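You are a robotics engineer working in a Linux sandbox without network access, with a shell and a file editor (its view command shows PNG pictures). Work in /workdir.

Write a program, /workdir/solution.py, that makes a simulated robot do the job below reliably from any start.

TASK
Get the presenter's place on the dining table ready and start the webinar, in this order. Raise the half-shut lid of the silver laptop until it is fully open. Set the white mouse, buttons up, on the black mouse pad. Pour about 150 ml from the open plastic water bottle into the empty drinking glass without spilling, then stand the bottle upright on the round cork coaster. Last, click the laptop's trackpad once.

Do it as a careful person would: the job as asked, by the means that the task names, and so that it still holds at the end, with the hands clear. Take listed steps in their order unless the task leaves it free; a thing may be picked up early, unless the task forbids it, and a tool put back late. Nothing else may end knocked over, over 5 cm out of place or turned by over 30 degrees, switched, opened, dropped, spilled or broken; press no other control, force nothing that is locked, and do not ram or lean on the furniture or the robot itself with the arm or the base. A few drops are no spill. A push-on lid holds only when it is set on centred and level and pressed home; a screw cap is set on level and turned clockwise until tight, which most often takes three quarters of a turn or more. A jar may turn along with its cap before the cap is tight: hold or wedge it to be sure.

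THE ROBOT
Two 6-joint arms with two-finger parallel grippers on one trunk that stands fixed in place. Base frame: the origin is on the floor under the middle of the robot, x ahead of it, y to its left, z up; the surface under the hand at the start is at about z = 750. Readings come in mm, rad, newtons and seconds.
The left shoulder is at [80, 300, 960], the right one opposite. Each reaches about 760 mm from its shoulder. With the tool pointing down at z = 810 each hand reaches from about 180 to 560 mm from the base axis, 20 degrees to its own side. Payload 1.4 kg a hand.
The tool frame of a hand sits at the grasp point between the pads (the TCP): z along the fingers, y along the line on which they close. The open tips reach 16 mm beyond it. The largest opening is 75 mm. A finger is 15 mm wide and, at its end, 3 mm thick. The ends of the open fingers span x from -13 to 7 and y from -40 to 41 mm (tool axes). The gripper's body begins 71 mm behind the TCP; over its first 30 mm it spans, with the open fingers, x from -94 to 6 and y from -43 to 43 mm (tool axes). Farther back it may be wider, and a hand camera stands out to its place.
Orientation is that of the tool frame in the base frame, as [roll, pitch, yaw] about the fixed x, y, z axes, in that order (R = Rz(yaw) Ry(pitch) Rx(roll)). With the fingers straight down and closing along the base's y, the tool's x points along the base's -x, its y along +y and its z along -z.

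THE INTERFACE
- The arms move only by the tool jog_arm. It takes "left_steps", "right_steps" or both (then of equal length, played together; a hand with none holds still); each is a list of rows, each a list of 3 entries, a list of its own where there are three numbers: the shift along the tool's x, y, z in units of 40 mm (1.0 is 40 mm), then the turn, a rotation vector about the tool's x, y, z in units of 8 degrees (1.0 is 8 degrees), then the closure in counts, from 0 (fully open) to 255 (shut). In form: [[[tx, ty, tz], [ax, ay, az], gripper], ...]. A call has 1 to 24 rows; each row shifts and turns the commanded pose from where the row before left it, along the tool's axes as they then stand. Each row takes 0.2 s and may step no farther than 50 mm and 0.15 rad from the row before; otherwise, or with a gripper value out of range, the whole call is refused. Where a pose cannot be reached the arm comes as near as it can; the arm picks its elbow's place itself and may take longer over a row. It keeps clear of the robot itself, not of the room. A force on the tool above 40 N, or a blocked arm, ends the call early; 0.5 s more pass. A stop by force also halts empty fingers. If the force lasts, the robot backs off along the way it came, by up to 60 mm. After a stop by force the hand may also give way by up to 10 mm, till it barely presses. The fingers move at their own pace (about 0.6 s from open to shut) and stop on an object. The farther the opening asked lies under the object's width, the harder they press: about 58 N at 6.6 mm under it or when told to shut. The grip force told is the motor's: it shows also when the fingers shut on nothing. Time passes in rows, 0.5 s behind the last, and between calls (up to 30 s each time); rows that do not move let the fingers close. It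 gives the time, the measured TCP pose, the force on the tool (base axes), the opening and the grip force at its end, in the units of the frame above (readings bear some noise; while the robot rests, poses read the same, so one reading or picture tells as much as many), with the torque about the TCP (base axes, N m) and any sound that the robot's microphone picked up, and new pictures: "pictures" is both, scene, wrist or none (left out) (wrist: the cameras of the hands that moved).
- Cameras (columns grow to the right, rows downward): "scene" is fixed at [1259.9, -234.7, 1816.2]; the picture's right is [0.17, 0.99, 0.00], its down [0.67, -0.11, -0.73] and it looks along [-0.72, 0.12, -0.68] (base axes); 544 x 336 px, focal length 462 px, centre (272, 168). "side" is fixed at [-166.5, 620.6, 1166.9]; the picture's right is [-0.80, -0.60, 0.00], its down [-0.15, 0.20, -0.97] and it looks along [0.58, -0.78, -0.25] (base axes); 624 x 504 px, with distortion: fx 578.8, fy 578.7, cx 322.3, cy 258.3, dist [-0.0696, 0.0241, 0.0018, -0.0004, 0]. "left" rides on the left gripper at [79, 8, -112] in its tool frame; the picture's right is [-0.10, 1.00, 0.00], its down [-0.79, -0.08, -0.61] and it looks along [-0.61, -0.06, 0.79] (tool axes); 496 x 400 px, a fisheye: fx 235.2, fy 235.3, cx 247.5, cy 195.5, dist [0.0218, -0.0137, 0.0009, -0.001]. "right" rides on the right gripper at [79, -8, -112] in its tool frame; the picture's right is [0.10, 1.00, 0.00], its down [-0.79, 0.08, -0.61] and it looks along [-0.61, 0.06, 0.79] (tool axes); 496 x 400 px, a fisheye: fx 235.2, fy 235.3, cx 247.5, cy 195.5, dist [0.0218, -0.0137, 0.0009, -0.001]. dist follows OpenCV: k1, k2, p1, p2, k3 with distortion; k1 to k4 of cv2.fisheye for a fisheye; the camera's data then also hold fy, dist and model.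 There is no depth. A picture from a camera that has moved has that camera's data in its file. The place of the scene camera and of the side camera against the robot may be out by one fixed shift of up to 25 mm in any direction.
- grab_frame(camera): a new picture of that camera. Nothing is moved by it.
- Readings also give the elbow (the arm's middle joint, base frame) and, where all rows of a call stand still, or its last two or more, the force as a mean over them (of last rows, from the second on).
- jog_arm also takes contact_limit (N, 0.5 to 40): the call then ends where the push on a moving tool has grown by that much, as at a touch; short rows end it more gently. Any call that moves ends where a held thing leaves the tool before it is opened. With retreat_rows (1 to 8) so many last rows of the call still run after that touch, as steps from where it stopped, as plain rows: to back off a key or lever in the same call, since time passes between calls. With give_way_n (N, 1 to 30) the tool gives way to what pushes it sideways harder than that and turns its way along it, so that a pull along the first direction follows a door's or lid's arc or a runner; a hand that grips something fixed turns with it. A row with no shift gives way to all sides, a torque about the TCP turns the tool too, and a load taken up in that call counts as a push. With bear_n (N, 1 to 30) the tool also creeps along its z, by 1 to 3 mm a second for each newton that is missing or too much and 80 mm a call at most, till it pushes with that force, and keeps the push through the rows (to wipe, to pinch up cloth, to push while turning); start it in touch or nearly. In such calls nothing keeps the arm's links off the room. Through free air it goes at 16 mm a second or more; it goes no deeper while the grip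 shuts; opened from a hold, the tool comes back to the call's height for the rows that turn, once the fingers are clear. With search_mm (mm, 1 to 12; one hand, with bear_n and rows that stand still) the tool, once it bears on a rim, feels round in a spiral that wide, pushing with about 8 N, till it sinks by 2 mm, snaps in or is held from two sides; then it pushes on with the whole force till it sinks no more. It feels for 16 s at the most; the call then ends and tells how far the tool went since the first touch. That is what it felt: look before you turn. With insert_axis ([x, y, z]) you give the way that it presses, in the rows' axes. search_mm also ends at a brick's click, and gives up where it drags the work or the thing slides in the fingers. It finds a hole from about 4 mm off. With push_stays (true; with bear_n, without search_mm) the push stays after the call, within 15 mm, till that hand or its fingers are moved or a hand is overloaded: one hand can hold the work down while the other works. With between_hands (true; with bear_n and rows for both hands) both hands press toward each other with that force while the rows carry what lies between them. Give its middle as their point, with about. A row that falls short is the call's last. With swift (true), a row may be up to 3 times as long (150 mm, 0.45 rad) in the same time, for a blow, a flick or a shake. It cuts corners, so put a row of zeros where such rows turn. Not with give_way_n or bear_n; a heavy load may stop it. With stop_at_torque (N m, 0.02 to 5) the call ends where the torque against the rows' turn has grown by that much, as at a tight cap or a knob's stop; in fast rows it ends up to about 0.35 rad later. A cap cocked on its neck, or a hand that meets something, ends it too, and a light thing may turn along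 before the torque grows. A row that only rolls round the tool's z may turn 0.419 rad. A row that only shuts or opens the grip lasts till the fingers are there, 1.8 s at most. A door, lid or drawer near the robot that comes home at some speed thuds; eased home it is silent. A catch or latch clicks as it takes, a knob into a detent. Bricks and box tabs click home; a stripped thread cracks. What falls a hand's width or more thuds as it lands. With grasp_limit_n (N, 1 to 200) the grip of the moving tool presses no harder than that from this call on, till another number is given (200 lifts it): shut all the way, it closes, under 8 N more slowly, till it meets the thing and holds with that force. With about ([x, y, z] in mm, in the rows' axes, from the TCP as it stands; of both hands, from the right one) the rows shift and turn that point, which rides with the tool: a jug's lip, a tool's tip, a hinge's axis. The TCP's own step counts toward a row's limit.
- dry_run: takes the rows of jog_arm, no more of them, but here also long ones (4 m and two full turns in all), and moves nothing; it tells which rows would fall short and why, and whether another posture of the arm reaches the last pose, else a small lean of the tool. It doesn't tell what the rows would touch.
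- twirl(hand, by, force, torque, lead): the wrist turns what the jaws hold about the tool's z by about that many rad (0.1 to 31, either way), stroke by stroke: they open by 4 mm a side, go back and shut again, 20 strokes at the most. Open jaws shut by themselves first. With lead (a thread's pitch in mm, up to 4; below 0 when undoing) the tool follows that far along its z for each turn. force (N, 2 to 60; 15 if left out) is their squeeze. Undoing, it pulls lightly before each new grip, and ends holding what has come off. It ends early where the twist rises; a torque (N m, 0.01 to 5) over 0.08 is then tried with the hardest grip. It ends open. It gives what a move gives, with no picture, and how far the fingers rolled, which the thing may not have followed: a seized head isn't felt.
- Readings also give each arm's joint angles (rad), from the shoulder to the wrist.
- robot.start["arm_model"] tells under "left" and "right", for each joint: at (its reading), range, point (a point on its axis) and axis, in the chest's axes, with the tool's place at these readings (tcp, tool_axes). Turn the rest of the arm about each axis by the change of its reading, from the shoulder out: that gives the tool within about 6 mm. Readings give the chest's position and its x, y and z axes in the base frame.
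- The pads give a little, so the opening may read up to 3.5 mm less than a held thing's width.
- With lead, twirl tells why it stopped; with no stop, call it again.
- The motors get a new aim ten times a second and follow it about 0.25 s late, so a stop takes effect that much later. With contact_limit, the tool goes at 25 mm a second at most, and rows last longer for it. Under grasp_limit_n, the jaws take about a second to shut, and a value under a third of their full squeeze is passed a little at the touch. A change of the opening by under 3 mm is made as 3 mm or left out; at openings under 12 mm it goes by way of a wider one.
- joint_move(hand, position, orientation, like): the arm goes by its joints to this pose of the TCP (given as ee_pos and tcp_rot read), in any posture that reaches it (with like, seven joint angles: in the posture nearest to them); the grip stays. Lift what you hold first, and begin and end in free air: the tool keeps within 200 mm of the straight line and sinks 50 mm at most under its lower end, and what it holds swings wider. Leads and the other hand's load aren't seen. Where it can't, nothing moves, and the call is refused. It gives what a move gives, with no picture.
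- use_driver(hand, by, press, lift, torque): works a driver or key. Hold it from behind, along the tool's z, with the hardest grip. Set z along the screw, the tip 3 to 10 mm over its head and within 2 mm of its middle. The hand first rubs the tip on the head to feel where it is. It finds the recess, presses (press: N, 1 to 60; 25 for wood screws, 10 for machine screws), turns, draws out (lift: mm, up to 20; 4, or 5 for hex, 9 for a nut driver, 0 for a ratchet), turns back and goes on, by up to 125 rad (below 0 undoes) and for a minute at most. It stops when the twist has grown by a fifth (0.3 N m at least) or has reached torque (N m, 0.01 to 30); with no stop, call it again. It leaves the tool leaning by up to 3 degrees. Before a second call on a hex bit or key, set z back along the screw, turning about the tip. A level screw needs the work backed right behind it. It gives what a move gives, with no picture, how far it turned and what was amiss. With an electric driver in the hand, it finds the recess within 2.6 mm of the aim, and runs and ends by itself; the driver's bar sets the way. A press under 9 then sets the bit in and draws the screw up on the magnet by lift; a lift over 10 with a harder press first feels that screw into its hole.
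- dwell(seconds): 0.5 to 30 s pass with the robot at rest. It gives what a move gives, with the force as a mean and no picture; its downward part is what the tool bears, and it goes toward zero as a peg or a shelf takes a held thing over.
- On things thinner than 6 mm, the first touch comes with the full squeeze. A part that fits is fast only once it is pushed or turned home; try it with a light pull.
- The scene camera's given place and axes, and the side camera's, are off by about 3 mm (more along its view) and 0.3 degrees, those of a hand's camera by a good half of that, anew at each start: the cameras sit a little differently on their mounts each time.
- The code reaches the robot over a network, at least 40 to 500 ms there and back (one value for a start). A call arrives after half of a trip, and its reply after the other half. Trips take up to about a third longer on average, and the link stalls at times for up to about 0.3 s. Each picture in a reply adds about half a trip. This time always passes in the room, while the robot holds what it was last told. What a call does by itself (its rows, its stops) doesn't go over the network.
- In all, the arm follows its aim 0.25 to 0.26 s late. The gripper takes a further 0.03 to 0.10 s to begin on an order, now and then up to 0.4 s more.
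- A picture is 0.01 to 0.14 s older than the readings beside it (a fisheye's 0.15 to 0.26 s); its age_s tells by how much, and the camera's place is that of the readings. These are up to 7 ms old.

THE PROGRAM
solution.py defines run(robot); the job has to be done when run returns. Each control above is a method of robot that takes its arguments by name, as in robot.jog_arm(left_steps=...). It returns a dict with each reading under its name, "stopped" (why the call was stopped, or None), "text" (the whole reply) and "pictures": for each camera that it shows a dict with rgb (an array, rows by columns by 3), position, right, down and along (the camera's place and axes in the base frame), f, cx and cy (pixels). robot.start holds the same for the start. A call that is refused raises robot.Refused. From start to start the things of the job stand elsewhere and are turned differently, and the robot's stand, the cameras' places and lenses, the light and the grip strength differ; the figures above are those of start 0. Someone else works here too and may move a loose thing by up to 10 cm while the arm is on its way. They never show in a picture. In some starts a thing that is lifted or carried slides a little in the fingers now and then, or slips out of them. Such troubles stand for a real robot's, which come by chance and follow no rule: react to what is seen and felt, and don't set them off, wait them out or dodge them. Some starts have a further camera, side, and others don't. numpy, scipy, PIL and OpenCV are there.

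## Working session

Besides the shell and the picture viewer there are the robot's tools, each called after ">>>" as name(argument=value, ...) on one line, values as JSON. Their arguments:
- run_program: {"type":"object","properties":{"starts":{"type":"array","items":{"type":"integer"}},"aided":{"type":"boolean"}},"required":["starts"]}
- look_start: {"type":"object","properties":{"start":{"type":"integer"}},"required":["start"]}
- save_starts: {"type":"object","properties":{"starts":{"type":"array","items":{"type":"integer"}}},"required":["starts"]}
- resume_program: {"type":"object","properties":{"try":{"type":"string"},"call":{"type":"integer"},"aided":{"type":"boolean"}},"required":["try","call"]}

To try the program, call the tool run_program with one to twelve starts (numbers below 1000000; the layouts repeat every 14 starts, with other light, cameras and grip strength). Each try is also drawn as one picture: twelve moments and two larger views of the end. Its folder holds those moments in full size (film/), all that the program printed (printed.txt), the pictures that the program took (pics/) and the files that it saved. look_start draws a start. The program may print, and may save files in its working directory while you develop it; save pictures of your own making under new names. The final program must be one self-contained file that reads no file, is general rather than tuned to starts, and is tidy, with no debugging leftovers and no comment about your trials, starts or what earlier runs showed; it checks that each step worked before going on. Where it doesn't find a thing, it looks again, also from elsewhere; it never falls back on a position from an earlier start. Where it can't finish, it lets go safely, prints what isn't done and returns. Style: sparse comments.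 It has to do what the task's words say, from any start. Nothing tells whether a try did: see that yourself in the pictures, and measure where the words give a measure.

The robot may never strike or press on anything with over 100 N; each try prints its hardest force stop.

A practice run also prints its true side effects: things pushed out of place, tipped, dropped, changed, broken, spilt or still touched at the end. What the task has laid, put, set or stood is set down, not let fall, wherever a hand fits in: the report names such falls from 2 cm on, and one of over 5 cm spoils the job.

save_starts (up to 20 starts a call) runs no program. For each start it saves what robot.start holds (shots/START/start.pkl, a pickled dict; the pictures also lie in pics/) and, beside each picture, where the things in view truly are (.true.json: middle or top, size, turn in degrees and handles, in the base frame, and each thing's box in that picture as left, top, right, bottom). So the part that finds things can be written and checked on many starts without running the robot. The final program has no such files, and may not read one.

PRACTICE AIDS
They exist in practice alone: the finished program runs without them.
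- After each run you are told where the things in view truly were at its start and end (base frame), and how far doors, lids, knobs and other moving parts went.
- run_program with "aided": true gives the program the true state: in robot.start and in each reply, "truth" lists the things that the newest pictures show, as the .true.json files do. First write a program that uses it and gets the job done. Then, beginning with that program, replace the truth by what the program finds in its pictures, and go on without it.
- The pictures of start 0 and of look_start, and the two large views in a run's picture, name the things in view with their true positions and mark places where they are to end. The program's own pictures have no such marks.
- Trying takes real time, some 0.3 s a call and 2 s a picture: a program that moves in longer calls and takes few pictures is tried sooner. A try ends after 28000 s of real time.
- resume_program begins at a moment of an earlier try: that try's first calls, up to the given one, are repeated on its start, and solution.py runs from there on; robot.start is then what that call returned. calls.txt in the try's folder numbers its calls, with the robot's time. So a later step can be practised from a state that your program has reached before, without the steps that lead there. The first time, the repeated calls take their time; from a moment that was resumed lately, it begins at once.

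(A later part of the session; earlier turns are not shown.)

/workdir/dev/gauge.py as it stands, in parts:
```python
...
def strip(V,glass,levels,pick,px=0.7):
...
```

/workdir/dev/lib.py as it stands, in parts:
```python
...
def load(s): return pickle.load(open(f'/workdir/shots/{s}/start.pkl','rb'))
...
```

```bash
cd /workdir; grep -h "HEARD" runs/020*/trace.txt; echo; tail -9 runs/020_start54/trace.txt | cut -c1-170; python3 - <<'E'
import pickle,numpy as np
for run,rg in (('020_start54',range(-7,0)),('020_start51',range(-7,0)),('020_start46',range(-12,0))):
    L=pickle.load(open(f'runs/{run}/log.pkl','rb'));print(run,len(L))
    for i in rg:
        n,k,r=L[i];T={t['name']:t for t in r.get('truth') or []}
        rows=k.get('left_steps') or []
        print(len(L)+i,n,len(rows),round(sum(40*np.linalg.norm(x[0]) for x in rows)),r.get('time_s'),r.get('left_ee_pos'),r.get('left_contact_force'),r.get('heard'),r.get('stopped'),T.get('trackpad',{}).get('now'),r.get('left_joint angles'))
E
grep -v update runs/020_start46/trace.txt | tail -22 | cut -c1-170
```

```text
310 HEARD click, click
352 HEARD click
264 HEARD click
280 HEARD click
293 HEARD click
294 HEARD click
277 HEARD click

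266 stand_bottle END t=329.9 [4s]
273 check ('laptop',) lap -3,-0 106.1/107.1; gla -3,-3; coa -3,-1; pad -2,-1; mou -4,-3; bot -4,-0 [1s]
273 choose rank_presses['left', [696.12, 205.73, 766.0]] [1s]
279 check ('laptop',) lap -3,-1 105.9/107.1; gla -3,-3; coa -3,-1; pad -2,-1; mou -4,-3; bot -4,-0 [1s]
285 check ('laptop',) lap -5,-3 105.1/107.1; gla -3,-3; coa -3,-1; pad -2,-1; mou -4,-3; bot -4,-0 [1s]
293 reach ('left', 'laptop') err [-0.7  0.3 -1.6] [2s]
294 HEARD click
294 STOP stopped in row 9 (left hand): the arm was blocked; the commanded pose is now the measured one
296 click END t=372.5 [4s]
020_start54 300
293 jog_arm 2 1 366.1 [712.7, 208.9, 806.4] [-2.8, 0.8, 1.7] None None -0.0 [0.059, 1.084, 0.0, 1.311, -0.297, 1.487, 1.045]
294 jog_arm 9 119 369.2 [697.1, 209.8, 773.1] [0.6, 1.0, -0.3] click stopped in row 9 (left hand): the arm was blocked; the commanded pose is now the measured one -0.0 [0.061, 1.114, 0.0, 1.33, -0.264, 1.494, 1.035]
295 joint_move 0 0 370.1 [696.9, 209.8, 772.5] [0.0, 0.2, 0.4] None None -0.0 [0.061, 1.114, 0.0, 1.33, -0.26, 1.494, 1.035]
296 jog_arm 8 94 372.5 [730.4, 205.9, 842.9] [3.4, 0.3, -2.5] None None -0.0 [0.061, 1.066, 0.0, 1.29, -0.375, 1.482, 1.059]
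297 jog_arm 3 0 374.2 [731.2, 205.3, 844.8] [1.7, 0.1, -1.6] None None -0.0 [0.061, 1.066, 0.0, 1.288, -0.382, 1.48, 1.061]
298 jog_arm 18 550 378.6 [264.0, 316.5, 1052.9] [1.7, -0.3, 1.6] None None -0.0 [-0.091, -0.436, 0.0, 1.881, 1.265, 1.569, 0.047]
299 jog_arm 0 0 379.9 [263.9, 316.5, 1052.9] [1.2, -1.4, 0.7] None None -0.0 [-0.091, -0.436, 0.0, 1.881, 1.265, 1.569, 0.047]
020_start51 299
292 jog_arm 5 25 344.6 [750.1, 193.9, 835.4] [-3.0, 0.4, 0.9] None None -0.0 [0.227, 1.166, 0.0, 1.112, -0.297, 1.649, -1.045]
293 jog_arm 9 129 347.1 [733.3, 196.5, 791.3] [-1.4, 0.0, 7.3] click None 1.0 [0.223, 1.203, 0.0, 1.124, -0.229, 1.635, -1.033]
294 jog_arm 5 122 348.8 [738.9, 194.2, 804.3] [1.3, 0.1, -2.6] None None -0.0 [0.227, 1.194, 0.0, 1.129, -0.272, 1.644, -1.037]
295 jog_arm 8 73 351.1 [764.1, 193.0, 869.3] [0.8, -1.1, -0.5] None None -0.0 [0.225, 1.159, 0.0, 1.077, -0.354, 1.656, -1.054]
296 jog_arm 3 0 352.7 [764.2, 192.8, 871.0] [-0.2, -0.7, -2.8] None None -0.0 [0.225, 1.157, 0.0, 1.077, -0.356, 1.658, -1.056]
297 jog_arm 19 594 357.2 [266.2, 323.3, 1065.1] [2.8, 0.4, 2.1] None None -0.0 [-0.098, -0.511, 0.0, 1.901, 1.208, 1.576, -0.047]
298 jog_arm 0 0 358.5 [266.1, 323.3, 1065.0] [1.6, 0.3, 1.9] None None -0.0 [-0.098, -0.511, 0.0, 1.902, 1.208, 1.576, -0.047]
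020_start46 372
360 grab_frame 0 0 None None None None None -0.0 None
361 grab_frame 0 0 None None None None None -0.0 None
362 grab_frame 0 0 None None None None None -0.0 None
363 jog_arm 2 10 547.4 [386.7, 401.2, 863.5] [1.4, 1.0, 0.1] None None -0.0 [-0.693, 0.248, 0.0, 2.34, 0.049, 0.787, 0.447]
364 jog_arm 2 10 548.7 [378.7, 396.0, 860.9] [1.8, 0.7, 0.5] None None -0.0 [-0.71, 0.248, 0.0, 2.377, 0.026, 0.749, 0.45]
365 jog_arm 2 10 550.0 [369.8, 390.7, 857.9] [-1.7, -0.2, 1.0] None None -0.0 [-0.726, 0.248, 0.0, 2.414, 0.012, 0.719, 0.456]
366 jog_arm 2 10 551.2 [362.9, 387.1, 857.3] [1.0, 1.3, 0.2] None None -0.0 [-0.745, 0.246, 0.0, 2.443, -0.002, 0.682, 0.457]
367 jog_arm 21 151 555.5 [256.3, 374.7, 819.7] [2.2, -2.1, 2.2] None None -0.0 [-1.038, 0.251, 0.0, 2.62, 0.276, 0.635, -0.101]
368 jog_arm 21 124 556.6 [256.1, 374.6, 819.7] [1.3, -1.1, 1.3] None None -0.0 [-1.04, 0.251, 0.0, 2.621, 0.278, 0.635, -0.103]
369 jog_arm 21 142 557.7 [255.5, 373.9, 819.8] [1.7, -0.7, 0.5] None None -0.0 [-1.04, 0.25, 0.0, 2.623, 0.278, 0.635, -0.101]
370 jog_arm 22 177 558.8 [255.5, 373.9, 819.8] [0.4, 0.6, 0.7] None None -0.0 [-1.04, 0.25, 0.0, 2.623, 0.278, 0.635, -0.101]
371 jog_arm 3 0 561.0 [254.8, 373.4, 819.4] [0.3, -0.6, 1.4] None None -0.0 [-1.042, 0.251, 0.0, 2.625, 0.279, 0.635, -0.108]
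280 seek ('bottle',) lap -2,-1 105.9/107.1; gla -3,-1; coa -1,-0; pad 1,-2; mou -2,-2; bot -1,-0 [1s]
284 check ('bottle', 'coaster') lap -2,-1 105.9/107.1; gla -3,-1; coa -0,0; pad 1,-2; mou -2,-2; bot -0,-0 [1s]
284 plan_bottle ['right', [0.31, 105.0, 14.0], 1.13, 2] [0s]
290 check () lap -2,-1 105.9/107.1; gla -3,-1; coa -0,0; pad 1,-2; mou -2,-2; bot -0,-0 [1s]
295 check ('bottle',) lap -2,-1 105.9/107.1; gla -3,-1; coa -0,0; pad 1,-2; mou -2,-2; bot -1,-1 [1s]
304 check ('bottle',) lap -2,-1 105.9/107.1; gla -3,-1; coa -0,0; pad 1,-2; mou -2,-2; bot -4,-1 [1s]
309 reach ('right', 'bottle') err [ 0.7 -0.5 -0.7] [3s]
311 take ('right', 'bottle') gap 61.5 weigh 0.33 z 878 [784.0, 998.0] [0s]
315 check ('coaster',) lap -2,-1 105.9/107.1; gla -3,-1; coa -2,-1; pad 1,-2; mou -2,-2 [1s]
316 sight_grip 17.4 [96.5 12.2] tilt 0.6 load 0.33 true 1 err [-3.5  0.3  1.1] [0s]
317 carry err [1.5 2.  2.2] [0s]
321 check () lap -2,-1 105.9/107.1; gla -3,-1; coa -2,-1; pad 1,-2; mou -2,-2 [1s]
321 sight_grip 18.0 [94.5  9. ] tilt 1.6 load 0.33 true 1 err [-3.5  3.2  2.1] [1s]
331 set_down [ 348.2 -312.6  756. ] [0s]
335 check ('bottle',) lap -2,-1 105.9/107.1; gla -3,-1; coa -2,-2; pad 1,-2; mou -2,-2; bot -2,1 [1s]
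335 stand_bottle END t=489.7 [9s]
344 check ('laptop',) lap -2,-0 105.8/107.1; gla -3,-1; coa -2,-2; pad 1,-2; mou -2,-2; bot -2,1 [1s]
344 choose rank_presses['left', [699.51, 204.65, 766.0]] [1s]
351 check ('laptop',) lap -2,-1 105.7/107.1; gla -3,-1; coa -2,-2; pad 1,-2; mou -2,-2; bot -2,1 [1s]
362 check ('laptop',) lap -2,0 106.0/107.1; gla -3,-1; coa -2,-2; pad 1,-2; mou -2,-2; bot -2,1 [1s]
370 reach !! Refused row 1 steps farther than a row can; nothing moved 
370 click !! Refused row 1 steps farther than a row can; nothing moved 
```

```bash
cd /workdir; python3 - <<'E'
import pickle,numpy as np,glob
std=('time_s','left_','right_','chest','left joints','right joints','heard','stops so far')
for run in sorted(glob.glob('runs/020*')+glob.glob('runs/013*')):
    L=pickle.load(open(f'{run}/log.pkl','rb'))
    for i,(n,k,r) in enumerate(L):
        if n in('jog_arm','joint_move'):
            x=[l for l in r['text'].split('\n') if not l.startswith(std) and l.strip() and 'truth' not in l]
            if x: print(run[5:],i,n,[len(v) for kk,v in k.items() if 'steps' in kk],r['stopped'] is not None,' | '.join(x)[:330])
print(list(r.keys()))
E
grep -v update runs/020_start46/trace.txt | tail -36 | head -15 | cut -c1-170
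```

```text
013_start38 1 joint_move [] False head pan, tilt: [-0.012, 1.068]
013_start38 2 jog_arm [4] False head pan, tilt: [-0.012, 1.068]
013_start38 3 jog_arm [5] False head pan, tilt: [-0.012, 1.068]
013_start38 5 jog_arm [10] False head pan, tilt: [-0.012, 1.068]
013_start38 7 jog_arm [10] False head pan, tilt: [-0.012, 1.068]
013_start38 9 jog_arm [13] False head pan, tilt: [-0.012, 1.068]
013_start38 11 jog_arm [17] False head pan, tilt: [-0.012, 1.068]
013_start38 13 jog_arm [8] False head pan, tilt: [-0.012, 1.068]
013_start38 15 joint_move [] False head pan, tilt: [-0.012, 1.068]
013_start38 16 jog_arm [4] False head pan, tilt: [-0.012, 1.068]
013_start38 17 jog_arm [5] False head pan, tilt: [-0.012, 1.068]
013_start38 19 jog_arm [10] False head pan, tilt: [-0.012, 1.068]
013_start38 21 jog_arm [10] False head pan, tilt: [-0.012, 1.068]
013_start38 23 jog_arm [13] False head pan, tilt: [-0.012, 1.068]
013_start38 25 jog_arm [17] False head pan, tilt: [-0.012, 1.068]
013_start38 27 jog_arm [8] False head pan, tilt: [-0.012, 1.068]
013_start38 31 jog_arm [3] False head pan, tilt: [-0.012, 1.068]
013_start38 32 jog_arm [3] False head pan, tilt: [-0.012, 1.068]
013_start38 37 jog_arm [3] False head pan, tilt: [-0.012, 1.068]
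013_start38 38 jog_arm [11] False head pan, tilt: [-0.012, 1.068]
013_start38 43 jog_arm [2] False head pan, tilt: [-0.012, 1.068]
013_start38 44 jog_arm [2] False head pan, tilt: [-0.012, 1.068]
013_start38 45 jog_arm [5] False head pan, tilt: [-0.012, 1.068]
013_start38 50 jog_arm [2] False head pan, tilt: [-0.012, 1.068]
013_start38 51 jog_arm [2] False head pan, tilt: [-0.012, 1.068]
013_start38 52 jog_arm [2] False head pan, tilt: [-0.012, 1.068]
013_start38 53 jog_arm [10] False head pan, tilt: [-0.012, 1.068]
013_start38 54 jog_arm [2] False head pan, tilt: [-0.012, 1.068]
013_start38 55 jog_arm [2] False head pan, tilt: [-0.012, 1.068]
013_start38 56 jog_arm [23] False head pan, tilt: [-0.012, 1.068]
013_start38 57 jog_arm [2] False head pan, tilt: [-0.012, 1.068]
013_start38 62 jog_arm [4] False head pan, tilt: [-0.012, 1.068]
013_start38 63 jog_arm [2] False head pan, tilt: [-0.012, 1.068]
013_start38 64 jog_arm [9] False head pan, tilt: [-0.012, 1.068]
013_start38 69 jog_arm [3] False head pan, tilt: [-0.012, 1.068]
013_start38 70 jog_arm [10] False head pan, tilt: [-0.012, 1.068]
013_start38 71 jog_arm [3] False head pan, tilt: [-0.012, 1.068]
013_start38 76 jog_arm [3] False head pan, tilt: [-0.012, 1.068]
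013_start38 77 jog_arm [15] False head pan, tilt: [-0.012, 1.068]
013_start38 82 jog_arm [2] False head pan, tilt: [-0.012, 1.068]
013_start38 83 jog_arm [2] False head pan, tilt: [-0.012, 1.068]
013_start38 84 jog_arm [2] False head pan, tilt: [-0.012, 1.068]
013_start38 85 jog_arm [6] False head pan, tilt: [-0.012, 1.068]
013_start38 90 jog_arm [2] False head pan, tilt: [-0.012, 1.068]
013_start38 91 jog_arm [8] False head pan, tilt: [-0.012, 1.068]
013_start38 92 jog_arm [3] False head pan, tilt: [-0.012, 1.068]
013_start38 93 jog_arm [6] True head pan, tilt: [-0.012, 1.068] | stopped in row 6 (left hand): the held thing left the tool; the commanded pose is now the measured one
013_start38 94 joint_move [] False head pan, tilt: [-0.012, 1.068]
013_start38 95 jog_arm [8] False head pan, tilt: [-0.012, 1.068]
013_start38 96 jog_arm [3] False head pan, tilt: [-0.012, 1.068]
013_start38 97 jog_arm [15] False head pan, tilt: [-0.012, 1.068]
013_start38 98 jog_arm [3] False head pan, tilt: [-0.012, 1.068]
013_start38 99 jog_arm [10] False head pan, tilt: [-0.012, 1.068]
013_start38 101 jog_arm [10] False head pan, tilt: [-0.012, 1.068]
013_start38 102 jog_arm [11] False head pan, tilt: [-0.012, 1.068]
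013_start38 104 jog_arm [10] False head pan, tilt: [-0.012, 1.068]
013_start38 111 jog_arm [3] False head pan, tilt: [-0.012, 1.068]
013_start38 112 jog_arm [15] False head pan, tilt: [-0.012, 1.068]
013_start38 117 jog_arm [2] False head pan, tilt: [-0.012, 1.068]
013_start38 118 jog_arm [6] False head pan, tilt: [-0.012, 1.068]
013_start38 123 jog_arm [2] False head pan, tilt: [-0.012, 1.068]
013_start38 124 jog_arm [8] False head pan, tilt: [-0.012, 1.068]
013_start38 125 jog_arm [3] False head pan, tilt: [-0.012, 1.068]
013_start38 126 jog_arm [6] False head pan, tilt: [-0.012, 1.068]
013_start38 127 jog_arm [20] False head pan, tilt: [-0.012, 1.068]
013_start38 132 jog_arm [2] False head pan, tilt: [-0.012, 1.068]
013_start38 133 jog_arm [2] False head pan, tilt: [-0.012, 1.068]
013_start38 134 jog_arm [6] False head pan, tilt: [-0.012, 1.068]
013_start38 135 jog_arm [2] False head pan, tilt: [-0.012, 1.068]
013_start38 136 jog_arm [3] False head pan, tilt: [-0.012, 1.068]
013_start38 137 jog_arm [3] False head pan, tilt: [-0.012, 1.068]
013_start38 138 jog_arm [9] False head pan, tilt: [-0.012, 1.068]
013_start38 143 jog_arm [3] False head pan, tilt: [-0.012, 1.068]
013_start38 144 jog_arm [10] False head pan, tilt: [-0.012, 1.068]
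013_start38 145 jog_arm [3] False head pan, tilt: [-0.012, 1.068]
013_start38 150 jog_arm [3] False head pan, tilt: [-0.012, 1.068]
013_start38 151 jog_arm [16] False head pan, tilt: [-0.012, 1.068]
013_start38 156 jog_arm [4] False head pan, tilt: [-0.012, 1.068]
013_start38 161 jog_arm [4] False head pan, tilt: [-0.012, 1.068]
013_start38 166 jog_arm [2] False head pan, tilt: [-0.012, 1.068]
013_start38 167 jog_arm [2] False head pan, tilt: [-0.012, 1.068]
013_start38 168 jog_arm [4] False head pan, tilt: [-0.012, 1.068]
013_start38 173 jog_arm [2] False head pan, tilt: [-0.012, 1.068]
013_start38 174 jog_arm [8] False head pan, tilt: [-0.012, 1.068]
013_start38 175 jog_arm [3] False head pan, tilt: [-0.012, 1.068]
013_start38 176 jog_arm [7] False head pan, tilt: [-0.012, 1.068]
013_start38 178 jog_arm [10] False head pan, tilt: [-0.012, 1.068]
013_start38 183 jog_arm [14] False head pan, tilt: [-0.012, 1.068]
013_start38 184 jog_arm [8] False head pan, tilt: [-0.012, 1.068]
013_start38 189 jog_arm [4] False head pan, tilt: [-0.012, 1.068]
013_start38 194 jog_arm [3] False head pan, tilt: [-0.012, 1.068]
013_start38 199 jog_arm [19] False head pan, tilt: [-0.012, 1.068]
013_start38 205 jog_arm [3] False head pan, tilt: [-0.012, 1.068]
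013_start38 207 jog_arm [3] False head pan, tilt: [-0.012, 1.068]
013_start38 209 jog_arm [3] False head pan, tilt: [-0.012, 1.068]
013_start38 211 jog_arm [3] False head pan, tilt: [-0.012, 1.068]
013_start38 213 jog_arm [3] False head pan, tilt: [-0.012, 1.068]
013_start38 215 jog_arm [3] False head pan, tilt: [-0.012, 1.068]
013_start38 217 jog_arm [3] False head pan, tilt: [-0.012, 1.068]
013_start38 219 jog_arm [3] False head pan, tilt: [-0.012, 1.068]
013_start38 221 jog_arm [3] False head pan, tilt: [-0.012, 1.068]
013_start38 223 jog_arm [3] False head pan, tilt: [-0.012, 1.068]
013_start38 225 jog_arm [3] False head pan, tilt: [-0.012, 1.068]
013_start38 227 jog_arm [3] False head pan, tilt: [-0.012, 1.068]
013_start38 229 jog_arm [3] False head pan, tilt: [-0.012, 1.068]
013_start38 231 jog_arm [3] False head pan, tilt: [-0.012, 1.068]
013_start38 233 jog_arm [3] False head pan, tilt: [-0.012, 1.068]
013_start38 235 jog_arm [3] False head pan, tilt: [-0.012, 1.068]
013_start38 237 jog_arm [3] False head pan, tilt: [-0.012, 1.068]
013_start38 239 jog_arm [3] False head pan, tilt: [-0.012, 1.068]
013_start38 241 jog_arm [3] False head pan, tilt: [-0.012, 1.068]
013_start38 243 jog_arm [3] False head pan, tilt: [-0.012, 1.068]
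013_start38 245 jog_arm [3] False head pan, tilt: [-0.012, 1.068]
013_start38 247 jog_arm [2] False head pan, tilt: [-0.012, 1.068]
013_start38 249 jog_arm [3] False head pan, tilt: [-0.012, 1.068]
013_start38 251 jog_arm [2] False head pan, tilt: [-0.012, 1.068]
013_start38 253 jog_arm [3] False head pan, tilt: [-0.012, 1.068]
013_start38 255 jog_arm [3] False head pan, tilt: [-0.012, 1.068]
013_start38 257 jog_arm [3] False head pan, tilt: [-0.012, 1.068]
013_start38 259 jog_arm [3] False head pan, tilt: [-0.012, 1.068]
013_start38 261 jog_arm [9] False head pan, tilt: [-0.012, 1.068]
013_start38 262 jog_arm [21] False head pan, tilt: [-0.012, 1.068]
013_start38 263 jog_arm [3] False head pan, tilt: [-0.012, 1.068]
013_start38 264 jog_arm [12] False head pan, tilt: [-0.012, 1.068]
013_start38 270 jog_arm [21] False head pan, tilt: [-0.012, 1.068]
013_start38 275 jog_arm [2] False head pan, tilt: [-0.012, 1.068]
013_start38 276 jog_arm [2] False head pan, tilt: [-0.012, 1.068]
013_start38 277 jog_arm [2] False head pan, tilt: [-0.012, 1.068]
013_start38 278 jog_arm [2] False head pan, tilt: [-0.012, 1.068]
013_start38 279 jog_arm [6] False head pan, tilt: [-0.012, 1.068]
013_start38 280 jog_arm [4] False head pan, tilt: [-0.012, 1.068]
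013_start38 281 jog_arm [3] False head pan, tilt: [-0.012, 1.068]
013_start38 282 jog_arm [8] False head pan, tilt: [-0.012, 1.068]
013_start38 287 jog_arm [3] False head pan, tilt: [-0.012, 1.068]
013_start38 288 jog_arm [24] False head pan, tilt: [-0.012, 1.068]
013_start38 289 jog_arm [3] False head pan, tilt: [-0.012, 1.068]
013_start38 294 jog_arm [19] False head pan, tilt: [-0.012, 1.068]
013_start38 295 jog_arm [2] False head pan, tilt: [-0.012, 1.068]
013_start38 299 jog_arm [3] False head pan, tilt: [-0.012, 1.068]
013_start38 300 jog_arm [17] False head pan, tilt: [-0.012, 1.068]
013_start38 305 jog_arm [2] False head pan, tilt: [-0.012, 1.068]
013_start38 306 jog_arm [2] False head pan, tilt: [-0.012, 1.068]
013_start38 307 jog_arm [4] False head pan, tilt: [-0.012, 1.068]
013_start38 312 jog_arm [2] False head pan, tilt: [-0.012, 1.068]
013_start38 313 jog_arm [2] False head pan, tilt: [-0.012, 1.068]
013_start38 314 jog_arm [2] False head pan, tilt: [-0.012, 1.068]
013_start38 315 jog_arm [2] False head pan, tilt: [-0.012, 1.068]
013_start38 316 jog_arm [5] False head pan, tilt: [-0.012, 1.068]
013_start38 317 jog_arm [2] False head pan, tilt: [-0.012, 1.068]
013_start38 318 jog_arm [8] False head pan, tilt: [-0.012, 1.068]
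013_start38 319 jog_arm [7] False head pan, tilt: [-0.012, 1.068]
013_start38 320 jog_arm [3] False head pan, tilt: [-0.012, 1.068]
013_start38 321 jog_arm [17] False head pan, tilt: [-0.012, 1.068]
013_start38 325 jog_arm [3] False head pan, tilt: [-0.012, 1.068]
013_start38 326 jog_arm [19] False head pan, tilt: [-0.012, 1.068]
013_start38 327 jog_arm [3] False head pan, tilt: [-0.012, 1.068]
020_start43 135 jog_arm [7] True stopped in row 7 (right hand): the arm was blocked; the commanded pose is now the measured one
020_start44 106 jog_arm [16] False the left forearm leant on something, up to 13 N
020_start44 107 jog_arm [17] False the left forearm leant on something, up to 10 N
020_start46 250 jog_arm [8] False left hand out of reach, approached as far as the arm can: row 5 (row 5: the arm would meet the other arm; short by 5.0 mm and 0.017 rad)
020_start46 255 jog_arm [2] False left hand out of reach, approached as far as the arm can: row 1 (row 1: the arm would meet the other arm; short by 9.0 mm and 0.017 rad)
020_start46 256 jog_arm [2] False left hand out of reach, approached as far as the arm can: row 1 (row 1: the arm would meet the other arm; short by 7.0 mm and 0.017 rad)
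020_start46 257 jog_arm [2] False left hand out of reach, approached as far as the arm can: row 1 (row 1: the arm would meet the other arm; short by 8.0 mm and 0.017 rad)
020_start46 258 jog_arm [2] False left hand out of reach, approached as far as the arm can: row 1 (row 1: the arm would meet the other arm; short by 6.0 mm and 0.017 rad)
020_start46 272 jog_arm [15] False left hand out of reach, approached as far as the arm can: row 11 (row 11: joint 4 at its end (1 is at the shoulder); short by 18.0 mm and 0.035 rad)
020_start46 347 jog_arm [16] False left hand out of reach, approached as far as the arm can: row 1 (row 1: the arm can't take that pose from this posture; short by 21.0 mm and 0.035 rad)
020_start46 367 jog_arm [21] False left hand out of reach, approached as far as the arm can: row 17 (row 17: the arm would meet the robot's body; short by 5.0 mm and 0.0 rad)
020_start46 368 jog_arm [21] False left hand out of reach, approached as far as the arm can: row 1 (row 1: the arm would meet the robot's body; short by 6.0 mm and 0.0 rad)
020_start46 369 jog_arm [21] False left hand out of reach, approached as far as the arm can: row 1 (row 1: the arm would meet the robot's body; short by 5.0 mm and 0.017 rad)
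020_start46 370 jog_arm [22] False left hand out of reach, approached as far as the arm can: row 1 (row 1: the arm would meet the robot's body; short by 8.0 mm and 0.017 rad)
020_start54 294 jog_arm [9] True stopped in row 9 (left hand): the arm was blocked; the commanded pose is now the measured one
['stopped', 'text', 'time_s', 'left_ee_pos', 'left_tcp_rot', 'left_contact_force', 'left_mean force', 'left_wrist_torque', 'left_finger_gap', 'left_grasp_force', 'left_joint angles', 'left_elbow', 'right_ee_pos', 'right_tcp_rot', 'right_contact_force', 'right_mean force', 'right_wrist_torque', 'right_finger_gap', 'right_grasp_force', 'right_joint angles', 'right_elbow', "right joints allow a turn about the tool's z of", 'chest position', 'chest axes', 'truth', 'pictures']
170 check ('glass',) lap -2,-1 105.9/107.1; gla -3,-2; coa -1,-0; pad 1,-2; mou -2,-2 [1s]
175 check ('glass',) lap -2,-1 105.9/107.1; gla -3,-1; coa -1,-0; pad 1,-2; mou -2,-2 [1s]
175 sight_grip 19.7 [107.2  15.3] tilt 43.2 load 0.33 true 44 err [-2.8 -1.6 -0. ] [0s]
232 pour END t=337.9 [16s]
238 check ('coaster',) lap -2,-1 105.9/107.1; gla -3,-1; coa -1,-0; pad 1,-2; mou -2,-2 [1s]
239 sight_grip 21.0 [105.8  13.2] tilt 3.1 load 0.24 true 1 err [-1.8 -1.2  0.1] [0s]
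244 check () lap -2,-1 105.9/107.1; gla -3,-1; coa -1,-0; pad 1,-2; mou -2,-2 [1s]
249 check () lap -2,-1 105.9/107.1; gla -3,-1; coa -1,-0; pad 1,-2; mou -2,-2 [1s]
250 carry err [-6.  11.1  6.9] [5s]
254 check () lap -2,-1 105.9/107.1; gla -3,-1; coa -1,-0; pad 1,-2; mou -2,-2 [1s]
254 sight_grip 18.7 [107.9  14.7] tilt 1.9 load 0.24 true 2 err [-4.5 -0.3 -0.3] [1s]
264 set_down [ 347.8 -312.2  756. ] [0s]
268 check !! Again the bottle is out of sight ('bottle',) lap -2,-1 105.9/107.1; gla -3,-1; coa -1,-0; pad 1,-2; mou -2,-2; bot -5,-36
268 stand_bottle !! Again the bottle is out of sight 
280 seek ('bottle',) lap -2,-1 105.9/107.1; gla -3,-1; coa -1,-0; pad 1,-2; mou -2,-2; bot -1,-0 [1s]
```

```bash
cd /workdir; cat src/ORDER; wc -l src/*.py; cat dev/build.sh; tail -50 /tmp/stress1.txt
```

```text
head kin cam calib shapes rig world plan see watch job
  176 src/calib.py
   87 src/cam.py
    9 src/head.py
  361 src/job.py
  109 src/kin.py
  143 src/plan.py
  157 src/rig.py
  240 src/see.py
   91 src/shapes.py
  137 src/watch.py
  163 src/world.py
 1673 total
#!/bin/bash
# usage: build.sh [exp file]   (no argument: logged build; "final": plain build)
cd /workdir; : > solution.py; first=1
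for f in $(cat src/ORDER); do [ -f src/$f.py ] || continue; [ $first = 1 ] || printf '\n\n' >> solution.py; first=0; cat src/$f.py >> solution.py; done
if [ "$1" != final ]; then [ -n "$1" ] && cat $1 >> solution.py; cat dev/logwrap.py >> solution.py; fi
python3 -m py_compile solution.py && wc -l solution.py
4 {'glass': array([-49.,  28.])} l l l0 [240.  45.] eye[-106. -169.  158.] cost 6 sc 20 l calls 99 checks 27 t 179 cpu 5 53 53 34 23 50 33 20 38 38 20 33 53 53
4 {'glass': array([82., 41.])} l l r0 [ 90. -45.] eye[-57. 187. 127.] cost 3 sc 19 l calls 99 checks 25 t 186 cpu 5 53 53 28 22 46 33 20 33 33 20 18 53 53
4 {'coaster': array([ 42., -64.])} l l r0 [105. -45.] eye[ 67. 197. 146.] cost 1 sc 19 l calls 100 checks 27 t 184 cpu 4 53 53 28 22 46 33 20 34 34 20 33 53 53
5 {'glass': array([78., 62.])} l l r2 [ 90. -30.] eye[-73. 207. 143.] cost 3 sc 18 l calls 95 checks 23 t 175 cpu 4 53 53 37 20 53 21 22 36 35 28 35 53 53
5 {'glass': array([60., -6.])} l l r0 [ 90. -45.] eye[-37. 211. 158.] cost 2 sc 20 l calls 98 checks 26 t 182 cpu 4 53 53 37 22 53 19 20 36 36 20 33 53 53
5 {'mouse': array([15., 85.])} l l r0 [105. -45.] eye[-63. 203. 117.] cost 2 sc 19 l calls 95 checks 24 t 171 cpu 4 53 53 33 22 53 33 20 35 35 20 32 53 53
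Trying anew to set the mouse on its pad: no clear way for the mouse
Trying anew to set the mouse on its pad: no clear way for the mouse
Trying anew to set the mouse on its pad: no clear way for the mouse
Trying anew to set the mouse on its pad: no clear way for the mouse
Trying anew to set the mouse on its pad: no clear way for the mouse
Trying anew to set the mouse on its pad: no clear way for the mouse
Trying anew to set the mouse on its pad: no clear way for the mouse
Trying anew to set the mouse on its pad: no clear way for the mouse
Trying anew to set the mouse on its pad: no clear way for the mouse
Trying anew to set the mouse on its pad: no clear way for the mouse
6 {'glass': array([34., 39.])} l r !! too many attempts to set the mouse on its pad calls 31 checks 8 t 50 cpu 181 53 52 53
Trying anew to set the mouse on its pad: no clear way for the mouse
Trying anew to set the mouse on its pad: no clear way for the mouse
Trying anew to set the mouse on its pad: no clear way for the mouse
Trying anew to set the mouse on its pad: no clear way for the mouse
Trying anew to set the mouse on its pad: no clear way for the mouse
Trying anew to set the mouse on its pad: no clear way for the mouse
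Trying anew to set the mouse on its pad: no clear way for the mouse
Trying anew to set the mouse on its pad: no clear way for the mouse
Trying anew to set the mouse on its pad: no clear way for the mouse
Trying anew to set the mouse on its pad: no clear way for the mouse
6 {'glass': array([65., 33.])} l r !! too many attempts to set the mouse on its pad calls 31 checks 8 t 50 cpu 111 53 52 53
6 {'coaster': array([-37.,  43.])} l l r0 [ 90. -45.] eye[-183.  201.  162.] cost 8 sc 20 l calls 96 checks 23 t 183 cpu 4 53 52 41 22 43 33 20 36 45 19 20 53 53
7 {'glass': array([-69., -27.])} l l r0 [105. -45.] eye[-29. 201. 126.] cost 2 sc 20 l calls 98 checks 26 t 176 cpu 5 53 53 31 22 53 33 20 37 38 20 33 53 53
7 {'glass': array([-83., -25.])} l l r0 [105. -45.] eye[-46. 241. 166.] cost 3 sc 20 l calls 95 checks 24 t 171 cpu 4 53 53 31 22 53 33 20 35 37 20 33 53 53
7 {'bottle': array([-52.,  12.])} l l r0 [ 90. -45.] eye[-115.  201.  154.] cost 8 sc 20 l calls 98 checks 25 t 176 cpu 5 53 53 36 22 53 33 20 36 36 20 33 53 53
8 {'glass': array([55., 60.])} l l r0 [ 90. -45.] eye[-158.  142.  137.] cost 8 sc 20 l calls 96 checks 23 t 179 cpu 5 53 53 35 22 50 33 20 35 37 20 33 53 53
8 {'glass': array([-7., 67.])} l l r0 [105. -45.] eye[-70. 221. 152.] cost 2 sc 20 l calls 97 checks 24 t 179 cpu 6 53 53 35 23 50 33 20 36 35 20 33 53 53
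8 {'bottle': array([-53., -10.])} l l r0 [105. -45.] eye[-85. 231. 168.] cost 4 sc 20 l calls 96 checks 22 t 179 cpu 7 53 53 35 22 50 33 20 29 29 20 33 53 53
9 {'glass': array([ 47., -79.])} l l r0 [ 90. -45.] eye[ 16. 197. 134.] cost 2 sc 20 l calls 97 checks 24 t 178 cpu 4 53 53 30 22 53 30 20 31 31 20 33 53 53
9 {'glass': array([-33., -58.])} l l r0 [105. -45.] eye[  6. 235. 154.] cost 1 sc 19 l calls 97 checks 26 t 177 cpu 3 53 53 30 22 53 32 20 38 37 20 32 53 53
9 {'coaster': array([-60., -46.])} l l r0 [105. -45.] eye[  1. 212. 141.] cost 2 sc 20 l calls 98 checks 25 t 181 cpu 4 53 53 42 24 47 33 20 36 36 20 33 53 53
10 {'glass': array([ 21., -73.])} l l l0 [225.  45.] eye[-139. -139.  157.] cost 6 sc 20 l calls 98 checks 25 t 177 cpu 6 53 53 35 22 50 33 20 30 30 20 28 53 53
10 {'glass': array([83., 43.])} l l r0 [105. -45.] eye[-60. 203. 135.] cost 2 sc 20 l calls 96 checks 24 t 174 cpu 6 53 53 43 22 48 33 20 35 35 20 33 53 53
10 {'coaster': array([-62., -37.])} l l l0 [240.  45.] eye[-116. -176.  148.] cost 6 sc 20 l calls 97 checks 25 t 176 cpu 5 53 53 36 22 43 33 20 34 34 20 19 53 53
11 {'glass': array([-54., -23.])} l l r0 [ 90. -45.] eye[  1. 219. 117.] cost 2 sc 18 l calls 98 checks 26 t 180 cpu 4 53 52 35 22 50 33 20 32 32 20 33 53 53
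11 {'glass': array([ 51., -65.])} l l r0 [ 75. -45.] eye[-67. 202. 149.] cost 2 sc 20 l calls 101 checks 29 t 188 cpu 10 53 52 35 22 50 19 20 37 36 20 33 53 53
11 {'mouse': array([ 42., -36.])} l l r0 [ 90. -45.] eye[-84. 241. 169.] cost 8 sc 19 l calls 98 checks 24 t 184 cpu 5 53 52 37 22 53 33 20 35 35 20 33 53 53
12 {'glass': array([ 71., -59.])} l l r0 [ 90. -45.] eye[-40. 206. 156.] cost 1 sc 19 l calls 99 checks 28 t 182 cpu 6 53 53 38 25 43 33 20 33 33 20 32 53 53
12 {'glass': array([ 66., -35.])} l l r0 [ 90. -45.] eye[-17. 223. 161.] cost 3 sc 19 l calls 98 checks 27 t 181 cpu 4 53 53 38 25 43 33 20 32 32 20 32 53 53
12 {'bottle': array([-37.,  51.])} l r r0 [105. -45.] eye[-60. 202. 154.] cost 1 sc 18 l calls 100 checks 28 t 186 cpu 3 53 53 36 28 21 32 20 36 36 20 32 53 53
13 {'glass': array([-80.,  -6.])} l l l0 [240.  45.] eye[-110. -211.  156.] cost 6 sc 20 l calls 97 checks 26 t 179 cpu 7 53 53 31 22 50 33 20 32 32 20 33 53 53
13 {'glass': array([-94., -33.])} l l l0 [255.  45.] eye[  -8. -197.  151.] cost 2 sc 19 l calls 99 checks 28 t 184 cpu 6 53 53 31 23 50 33 20 31 31 20 33 53 53
13 {'mouse': array([56., 18.])} l l r0 [105. -45.] eye[ 27. 237. 155.] cost 2 sc 19 l calls 96 checks 25 t 173 cpu 6 53 53 35 22* 35 33 20 28 28 20 18 53 53
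```

```bash
cd /workdir; cat src/head.py src/kin.py src/rig.py
```

```text
"""Readies the presenter's place: opens the laptop, moves the mouse, pours water, clicks the trackpad."""
import collections
import contextlib
import itertools

import cv2
import numpy as np
from scipy import ndimage, optimize, sparse
from scipy.spatial.transform import Rotation
TABLE = 750.0
SIDE = {"left": -1.0, "right": 1.0}
R_ZERO = np.array([[0.0, 0, 1], [0, 1, 0], [-1, 0, 0]])
WRIST_TO_TCP = np.array([44.0, 0.0, 166.3])
UPPER, FORE, FORE_UP, WRIST = 264.0, 245.0, 60.0, 74.0
Q_LO = np.array([-2.5, -1.535, 0.035, -1.535, -1.535, -2.059])
Q_HI = np.array([2.5, 2.059, 3.054, 1.535, 1.535, 2.059])
UP = np.array([0.0, 0.0, 1.0])


def unit(v):
    v = np.asarray(v, float)
    return v / np.maximum(np.linalg.norm(v, axis=-1, keepdims=True), 1e-9)


def rot(axis, angle):
    a = np.asarray(angle, float)
    i, j = (axis + 1) % 3, (axis + 2) % 3
    m = np.zeros(a.shape + (3, 3))
    m[..., axis, axis] = 1
    m[..., i, i] = m[..., j, j] = np.cos(a)
    m[..., j, i] = np.sin(a)
    m[..., i, j] = -np.sin(a)
    return m


def expm(v):
    return Rotation.from_rotvec(v).as_matrix()


def logm(m):
    return Rotation.from_matrix(m).as_rotvec()


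def arm_base(hand):
    return np.array([60.0, -300.0 * SIDE[hand], 960.0])


def from_reading(hand, j):
    s = SIDE[hand]
    return np.array([s * j[0], j[1], j[3], j[4], -s * (j[5] - np.pi / 2), s * j[6]])


def to_reading(hand, q):
    s = SIDE[hand]
    return [s * q[0], q[1], 0.0, q[2], q[3], np.pi / 2 - s * q[4], s * q[5]]


def chain(hand, q):
    """Shoulder, elbow, wrist pitch joint, wrist centre, TCP and the tool's axes."""
    q = np.asarray(q, float)
    yaw = rot(2, q[..., 0])
    r2 = yaw @ rot(1, q[..., 1])
    r3 = r2 @ rot(1, q[..., 2] - np.pi / 2)
    r4 = r3 @ rot(1, q[..., 3])
    R = r4 @ rot(2, q[..., 4]) @ rot(0, q[..., 5]) @ R_ZERO
    shoulder = arm_base(hand) + 20 * yaw[..., 0]
    elbow = shoulder + UPPER * r2[..., 2]
    pitch = elbow + FORE * r3[..., 0] + FORE_UP * r3[..., 2]
    wrist = pitch + WRIST * r4[..., 0]
    return shoulder, elbow, pitch, wrist, wrist + R @ WRIST_TO_TCP, R


def fk(hand, q):
    return chain(hand, q)[4:]


def ik(hand, p, R):
    """Joint angles, and the least distance to a joint limit (below 0: out of reach)."""
    w = p - R @ WRIST_TO_TCP - arm_base(hand)
    a = np.arctan2(w[..., 1], w[..., 0])
    m = rot(2, -a) @ R @ R_ZERO.T
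    b = np.arcsin(np.clip(m[..., 1, 0], -1, 1))
    th = np.arctan2(-m[..., 2, 0], m[..., 0, 0])
    c = np.arctan2(-m[..., 1, 2], m[..., 1, 1])
    x = np.hypot(w[..., 0], w[..., 1]) - 20 - WRIST * np.cos(th)
    z = w[..., 2] + WRIST * np.sin(th)
    fore, d = np.hypot(FORE, FORE_UP), np.maximum(np.hypot(x, z), 1e-6)
    inner = np.arccos(np.clip((UPPER ** 2 + fore ** 2 - d ** 2) / (2 * UPPER * fore), -1, 1))
    lift = np.arccos(np.clip((UPPER ** 2 + d ** 2 - fore ** 2) / (2 * UPPER * d), -1, 1))
    q2 = np.arctan2(x, z) - lift
    q3 = np.pi - inner + np.arctan2(FORE_UP, FORE)
    q = np.stack([a, q2, q3, th - q2 - q3 + np.pi / 2, b, c], -1)
    margin = np.minimum(q - Q_LO, Q_HI - q).min(-1)
    return q, np.minimum(margin, (UPPER + fore - 4 - d) / 60)


def tool_axes(yaw, pitch, roll=0.0):
    """Fingers heading along yaw, pitch below the level, then rolled about themselves."""
    return rot(2, yaw) @ rot(1, pitch) @ rot(0, roll) @ R_ZERO


def joint_axes(hand, q):
    shoulder, elbow, pitch, wrist, _, R = chain(hand, q)
    level = rot(2, q[0])[:, 1]
    return (np.array([UP, level, level, level, np.cross(unit(wrist - pitch), level), R[:, 2]]),
            np.array([arm_base(hand), shoulder, elbow, pitch, wrist, wrist]))


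def gravity_torque(hand, q, load):
    shoulder, elbow, pitch, wrist, tcp, R = chain(hand, q)
    axes, points = joint_axes(hand, q)
    masses = [((shoulder + elbow) / 2, 1.47, 1), ((elbow + pitch) / 2, 0.98, 2), ((pitch + wrist) / 2, 0.46, 3),
              (wrist + 10 * R[:, 2], 0.35, 4), (wrist + R @ [8, 0, 70], 0.6, 5), (tcp, load, 5)]
    torque = np.zeros(6)
    for place, kg, last in masses:
        arm = place - points[:last + 1]
        torque[:last + 1] += (axes[:last + 1, 1] * arm[:, 0] - axes[:last + 1, 0] * arm[:, 1]) * kg * 9.81e-3
    return torque
STILL = [0.0, 0.0, 0.0]
SERVO_STIFFNESS = np.array([80.0, 80, 80, 10, 10, 10])


class Trouble(Exception):
    """A step that could not be done."""


    """Something moved or slipped, so the step has to be planned anew."""


class Rig:
    """Moves the arms in true coordinates, making up for their errors."""

    def __init__(self, robot):
        self.robot, self.read = robot, robot.start
        self.cal = Calibration({hand: self.motors(hand) for hand in SIDE})
        self.aim = {hand: self.told(hand) for hand in SIDE}
        self.grip = dict.fromkeys(SIDE, 0)
        self.load = dict.fromkeys(SIDE, 0.0)
        self.adrift = set(SIDE)
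        self.slack = {name: np.zeros(6) for name in self.read["pictures"]}

    def told(self, hand):
        return np.array(self.read[hand + "_ee_pos"]), Rotation.from_euler("xyz", self.read[hand + "_tcp_rot"]).as_matrix()

    def motors(self, hand):
        return from_reading(hand, self.read[hand + "_joint angles"])

    def pose(self, hand):
        p0, R0 = fk(hand, self.motors(hand))
        p, R = self.cal.arm[hand].pose(self.motors(hand), self.load[hand], self.slack[hand])
        return p + self.told(hand)[0] - p0, R

    def joints(self, hand):
        return ik(hand, *self.pose(hand))[0]

    def gap(self, hand):
        return self.read[hand + "_finger_gap"]

    def wrap(self, name, pic):
        if name in SIDE:
            return View(pic, name, self.motors(name), self.load[name], self.gap(name))
        return View(pic)

    def snap(self, name):
        view = self.wrap(name, self.robot.grab_frame(camera=name)["pictures"][name])
        view.slack = self.slack[name]
        self.cal.place(view)
        return view

    def look(self, name):
        """A new picture; that of a hand also tells where the hand truly is."""
        view = self.snap(name)
        if view.hand:
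            view.slack = np.zeros(6)
            self.cal.register(view)
            self.slack[name] = view.slack
        return view

    def jog(self, hand, poses, rest=0, **options):
        """Sends the motors' poses as rows; gives why the call stopped, or None."""
        rows = []
        p0, R0 = self.aim[hand]
        for p, R in poses:
            rows.append([(R0.T @ (p - p0) / 40).tolist(), (logm(R0.T @ R) / np.radians(8)).tolist(), self.grip[hand]])
            p0, R0 = p, R
        rows += [[STILL, STILL, self.grip[hand]]] * rest
        self.read = self.robot.jog_arm(**{hand + "_steps": rows}, **options)
        self.aim[hand] = p0, R0
        if self.read["stopped"]:
            self.aim[hand] = self.told(hand)
            self.adrift.add(hand)
        return self.read["stopped"]

    def anchor(self, hand):
        """After a stop the robot's own aim is unknown; a joint move on the spot sets it anew."""
        if hand in self.adrift:
            p, R = self.aim[hand]
            try:
                self.read = self.robot.joint_move(hand=hand, position=p.tolist(), like=to_reading(hand, self.motors(hand)),
                                                  orientation=Rotation.from_matrix(R).as_euler("xyz").tolist())
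                self.adrift.discard(hand)
            except self.robot.Refused:
                pass

    def command(self, hand, q):
        arm = self.cal.arm[hand]
        p, R = fk(hand, q)
        q = ik(hand, p - arm.shift(), R)[0]
        return np.clip(q - arm.bend(q, self.load[hand]) - self.slack[hand] - self.load[hand] * droop(hand, q), Q_LO, Q_HI)

    def trim(self, hand, q):
        return ik(hand, *self.aim[hand])[0] - self.command(hand, q)

    def lag(self, hand):
        return ik(hand, *self.told(hand))[0] - ik(hand, *self.aim[hand])[0]

    def weigh(self, hand):
        """The load in kg, by how far the soft joints hang below their aim."""
        by_kg = droop(hand, self.motors(hand))
        return by_kg @ self.lag(hand) / (by_kg @ by_kg)

    def glide(self, hand, path, speed=170.0, turn=0.55, ease=False, keep_trim=False, rest=1, **options):
        """Follows a path of true joint angles at so many mm and rad a second."""
        path = densify(path)
        P, R = fk(hand, path)
        took = np.maximum(np.linalg.norm(np.diff(P, axis=0), axis=1) / speed, np.abs(np.diff(path, axis=0)).max(1) / (1.3 * turn))
        took = np.maximum(took, np.linalg.norm(logm(np.swapaxes(R[:-1], 1, 2) @ R[1:]), axis=1) / turn)
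        clock = np.r_[0, np.cumsum(took + 1e-9)]
        trim = self.trim(hand, path[0])
        rows = max(int(np.ceil(clock[-1] / 0.2 * (1.5 if ease else 1))), 2 if ease else 1, int(np.abs(trim).max() / 0.02) + 1)
        calls = int(np.ceil(rows / (24 - rest)))
        for k in range(calls):
            s = np.linspace(0, 1, int(np.ceil(rows / calls)) + 1)[1:]
            s = (k + (s * s * (3 - 2 * s) if ease else s)) / calls
            Q = np.stack([np.interp(s * clock[-1], clock, c) for c in path.T], -1)
            Q = [self.command(hand, q) + trim * (1 if keep_trim else 1 - t) for q, t in zip(Q, s)]
            if self.jog(hand, zip(*fk(hand, np.clip(Q, Q_LO, Q_HI))), rest if k == calls - 1 else 0, **options):
                break
        return self.read["stopped"]

    def settle(self, hand, p, R, tolerance=1.2, tries=4):
        """Nudges the aim till the tool truly is at the pose; friction holds the joints back."""
        goal = ik(hand, p, R)[0]
        for _ in range(tries):
            here, axes = self.pose(hand)
            if np.linalg.norm(here - p) + 60 * np.linalg.norm(logm(axes.T @ R)) < tolerance + 0.5:
                break
            q = ik(hand, *self.aim[hand])[0] + 0.85 * np.clip(goal - self.joints(hand), -0.03, 0.03)
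            if self.jog(hand, [fk(hand, np.clip(q, Q_LO, Q_HI))], 1):
                break
        return np.linalg.norm(self.pose(hand)[0] - p)

    def fingers(self, hand, opening, **options):
        self.grip[hand] = int(np.clip(255 * (1 - opening / 75), 0, 255))
        self.jog(hand, [], 3, **options)
        return self.gap(hand)


def droop(hand, q):
    return (gravity_torque(hand, q, 1.0) - gravity_torque(hand, q, 0.0)) / SERVO_STIFFNESS


def densify(path, step=0.03):
    path = np.asarray(path, float)
    parts = [np.linspace(a, b, int(np.abs(b - a).max() / step) + 2)[1:] for a, b in zip(path[:-1], path[1:])]
    return np.concatenate([path[:1]] + parts)


def straight(hand, start, end, step=10.0):
    """Joint angles along a straight move between two poses, and their least distance to a limit."""
    turn = logm(start[1].T @ end[1])
    s = np.linspace(0, 1, int(max(np.linalg.norm(end[0] - start[0]), 150 * np.linalg.norm(turn)) / step) + 2)[:, None]
    q, margin = ik(hand, start[0] + s * (end[0] - start[0]), start[1] @ expm(s * turn))
    return q, margin.min()
```

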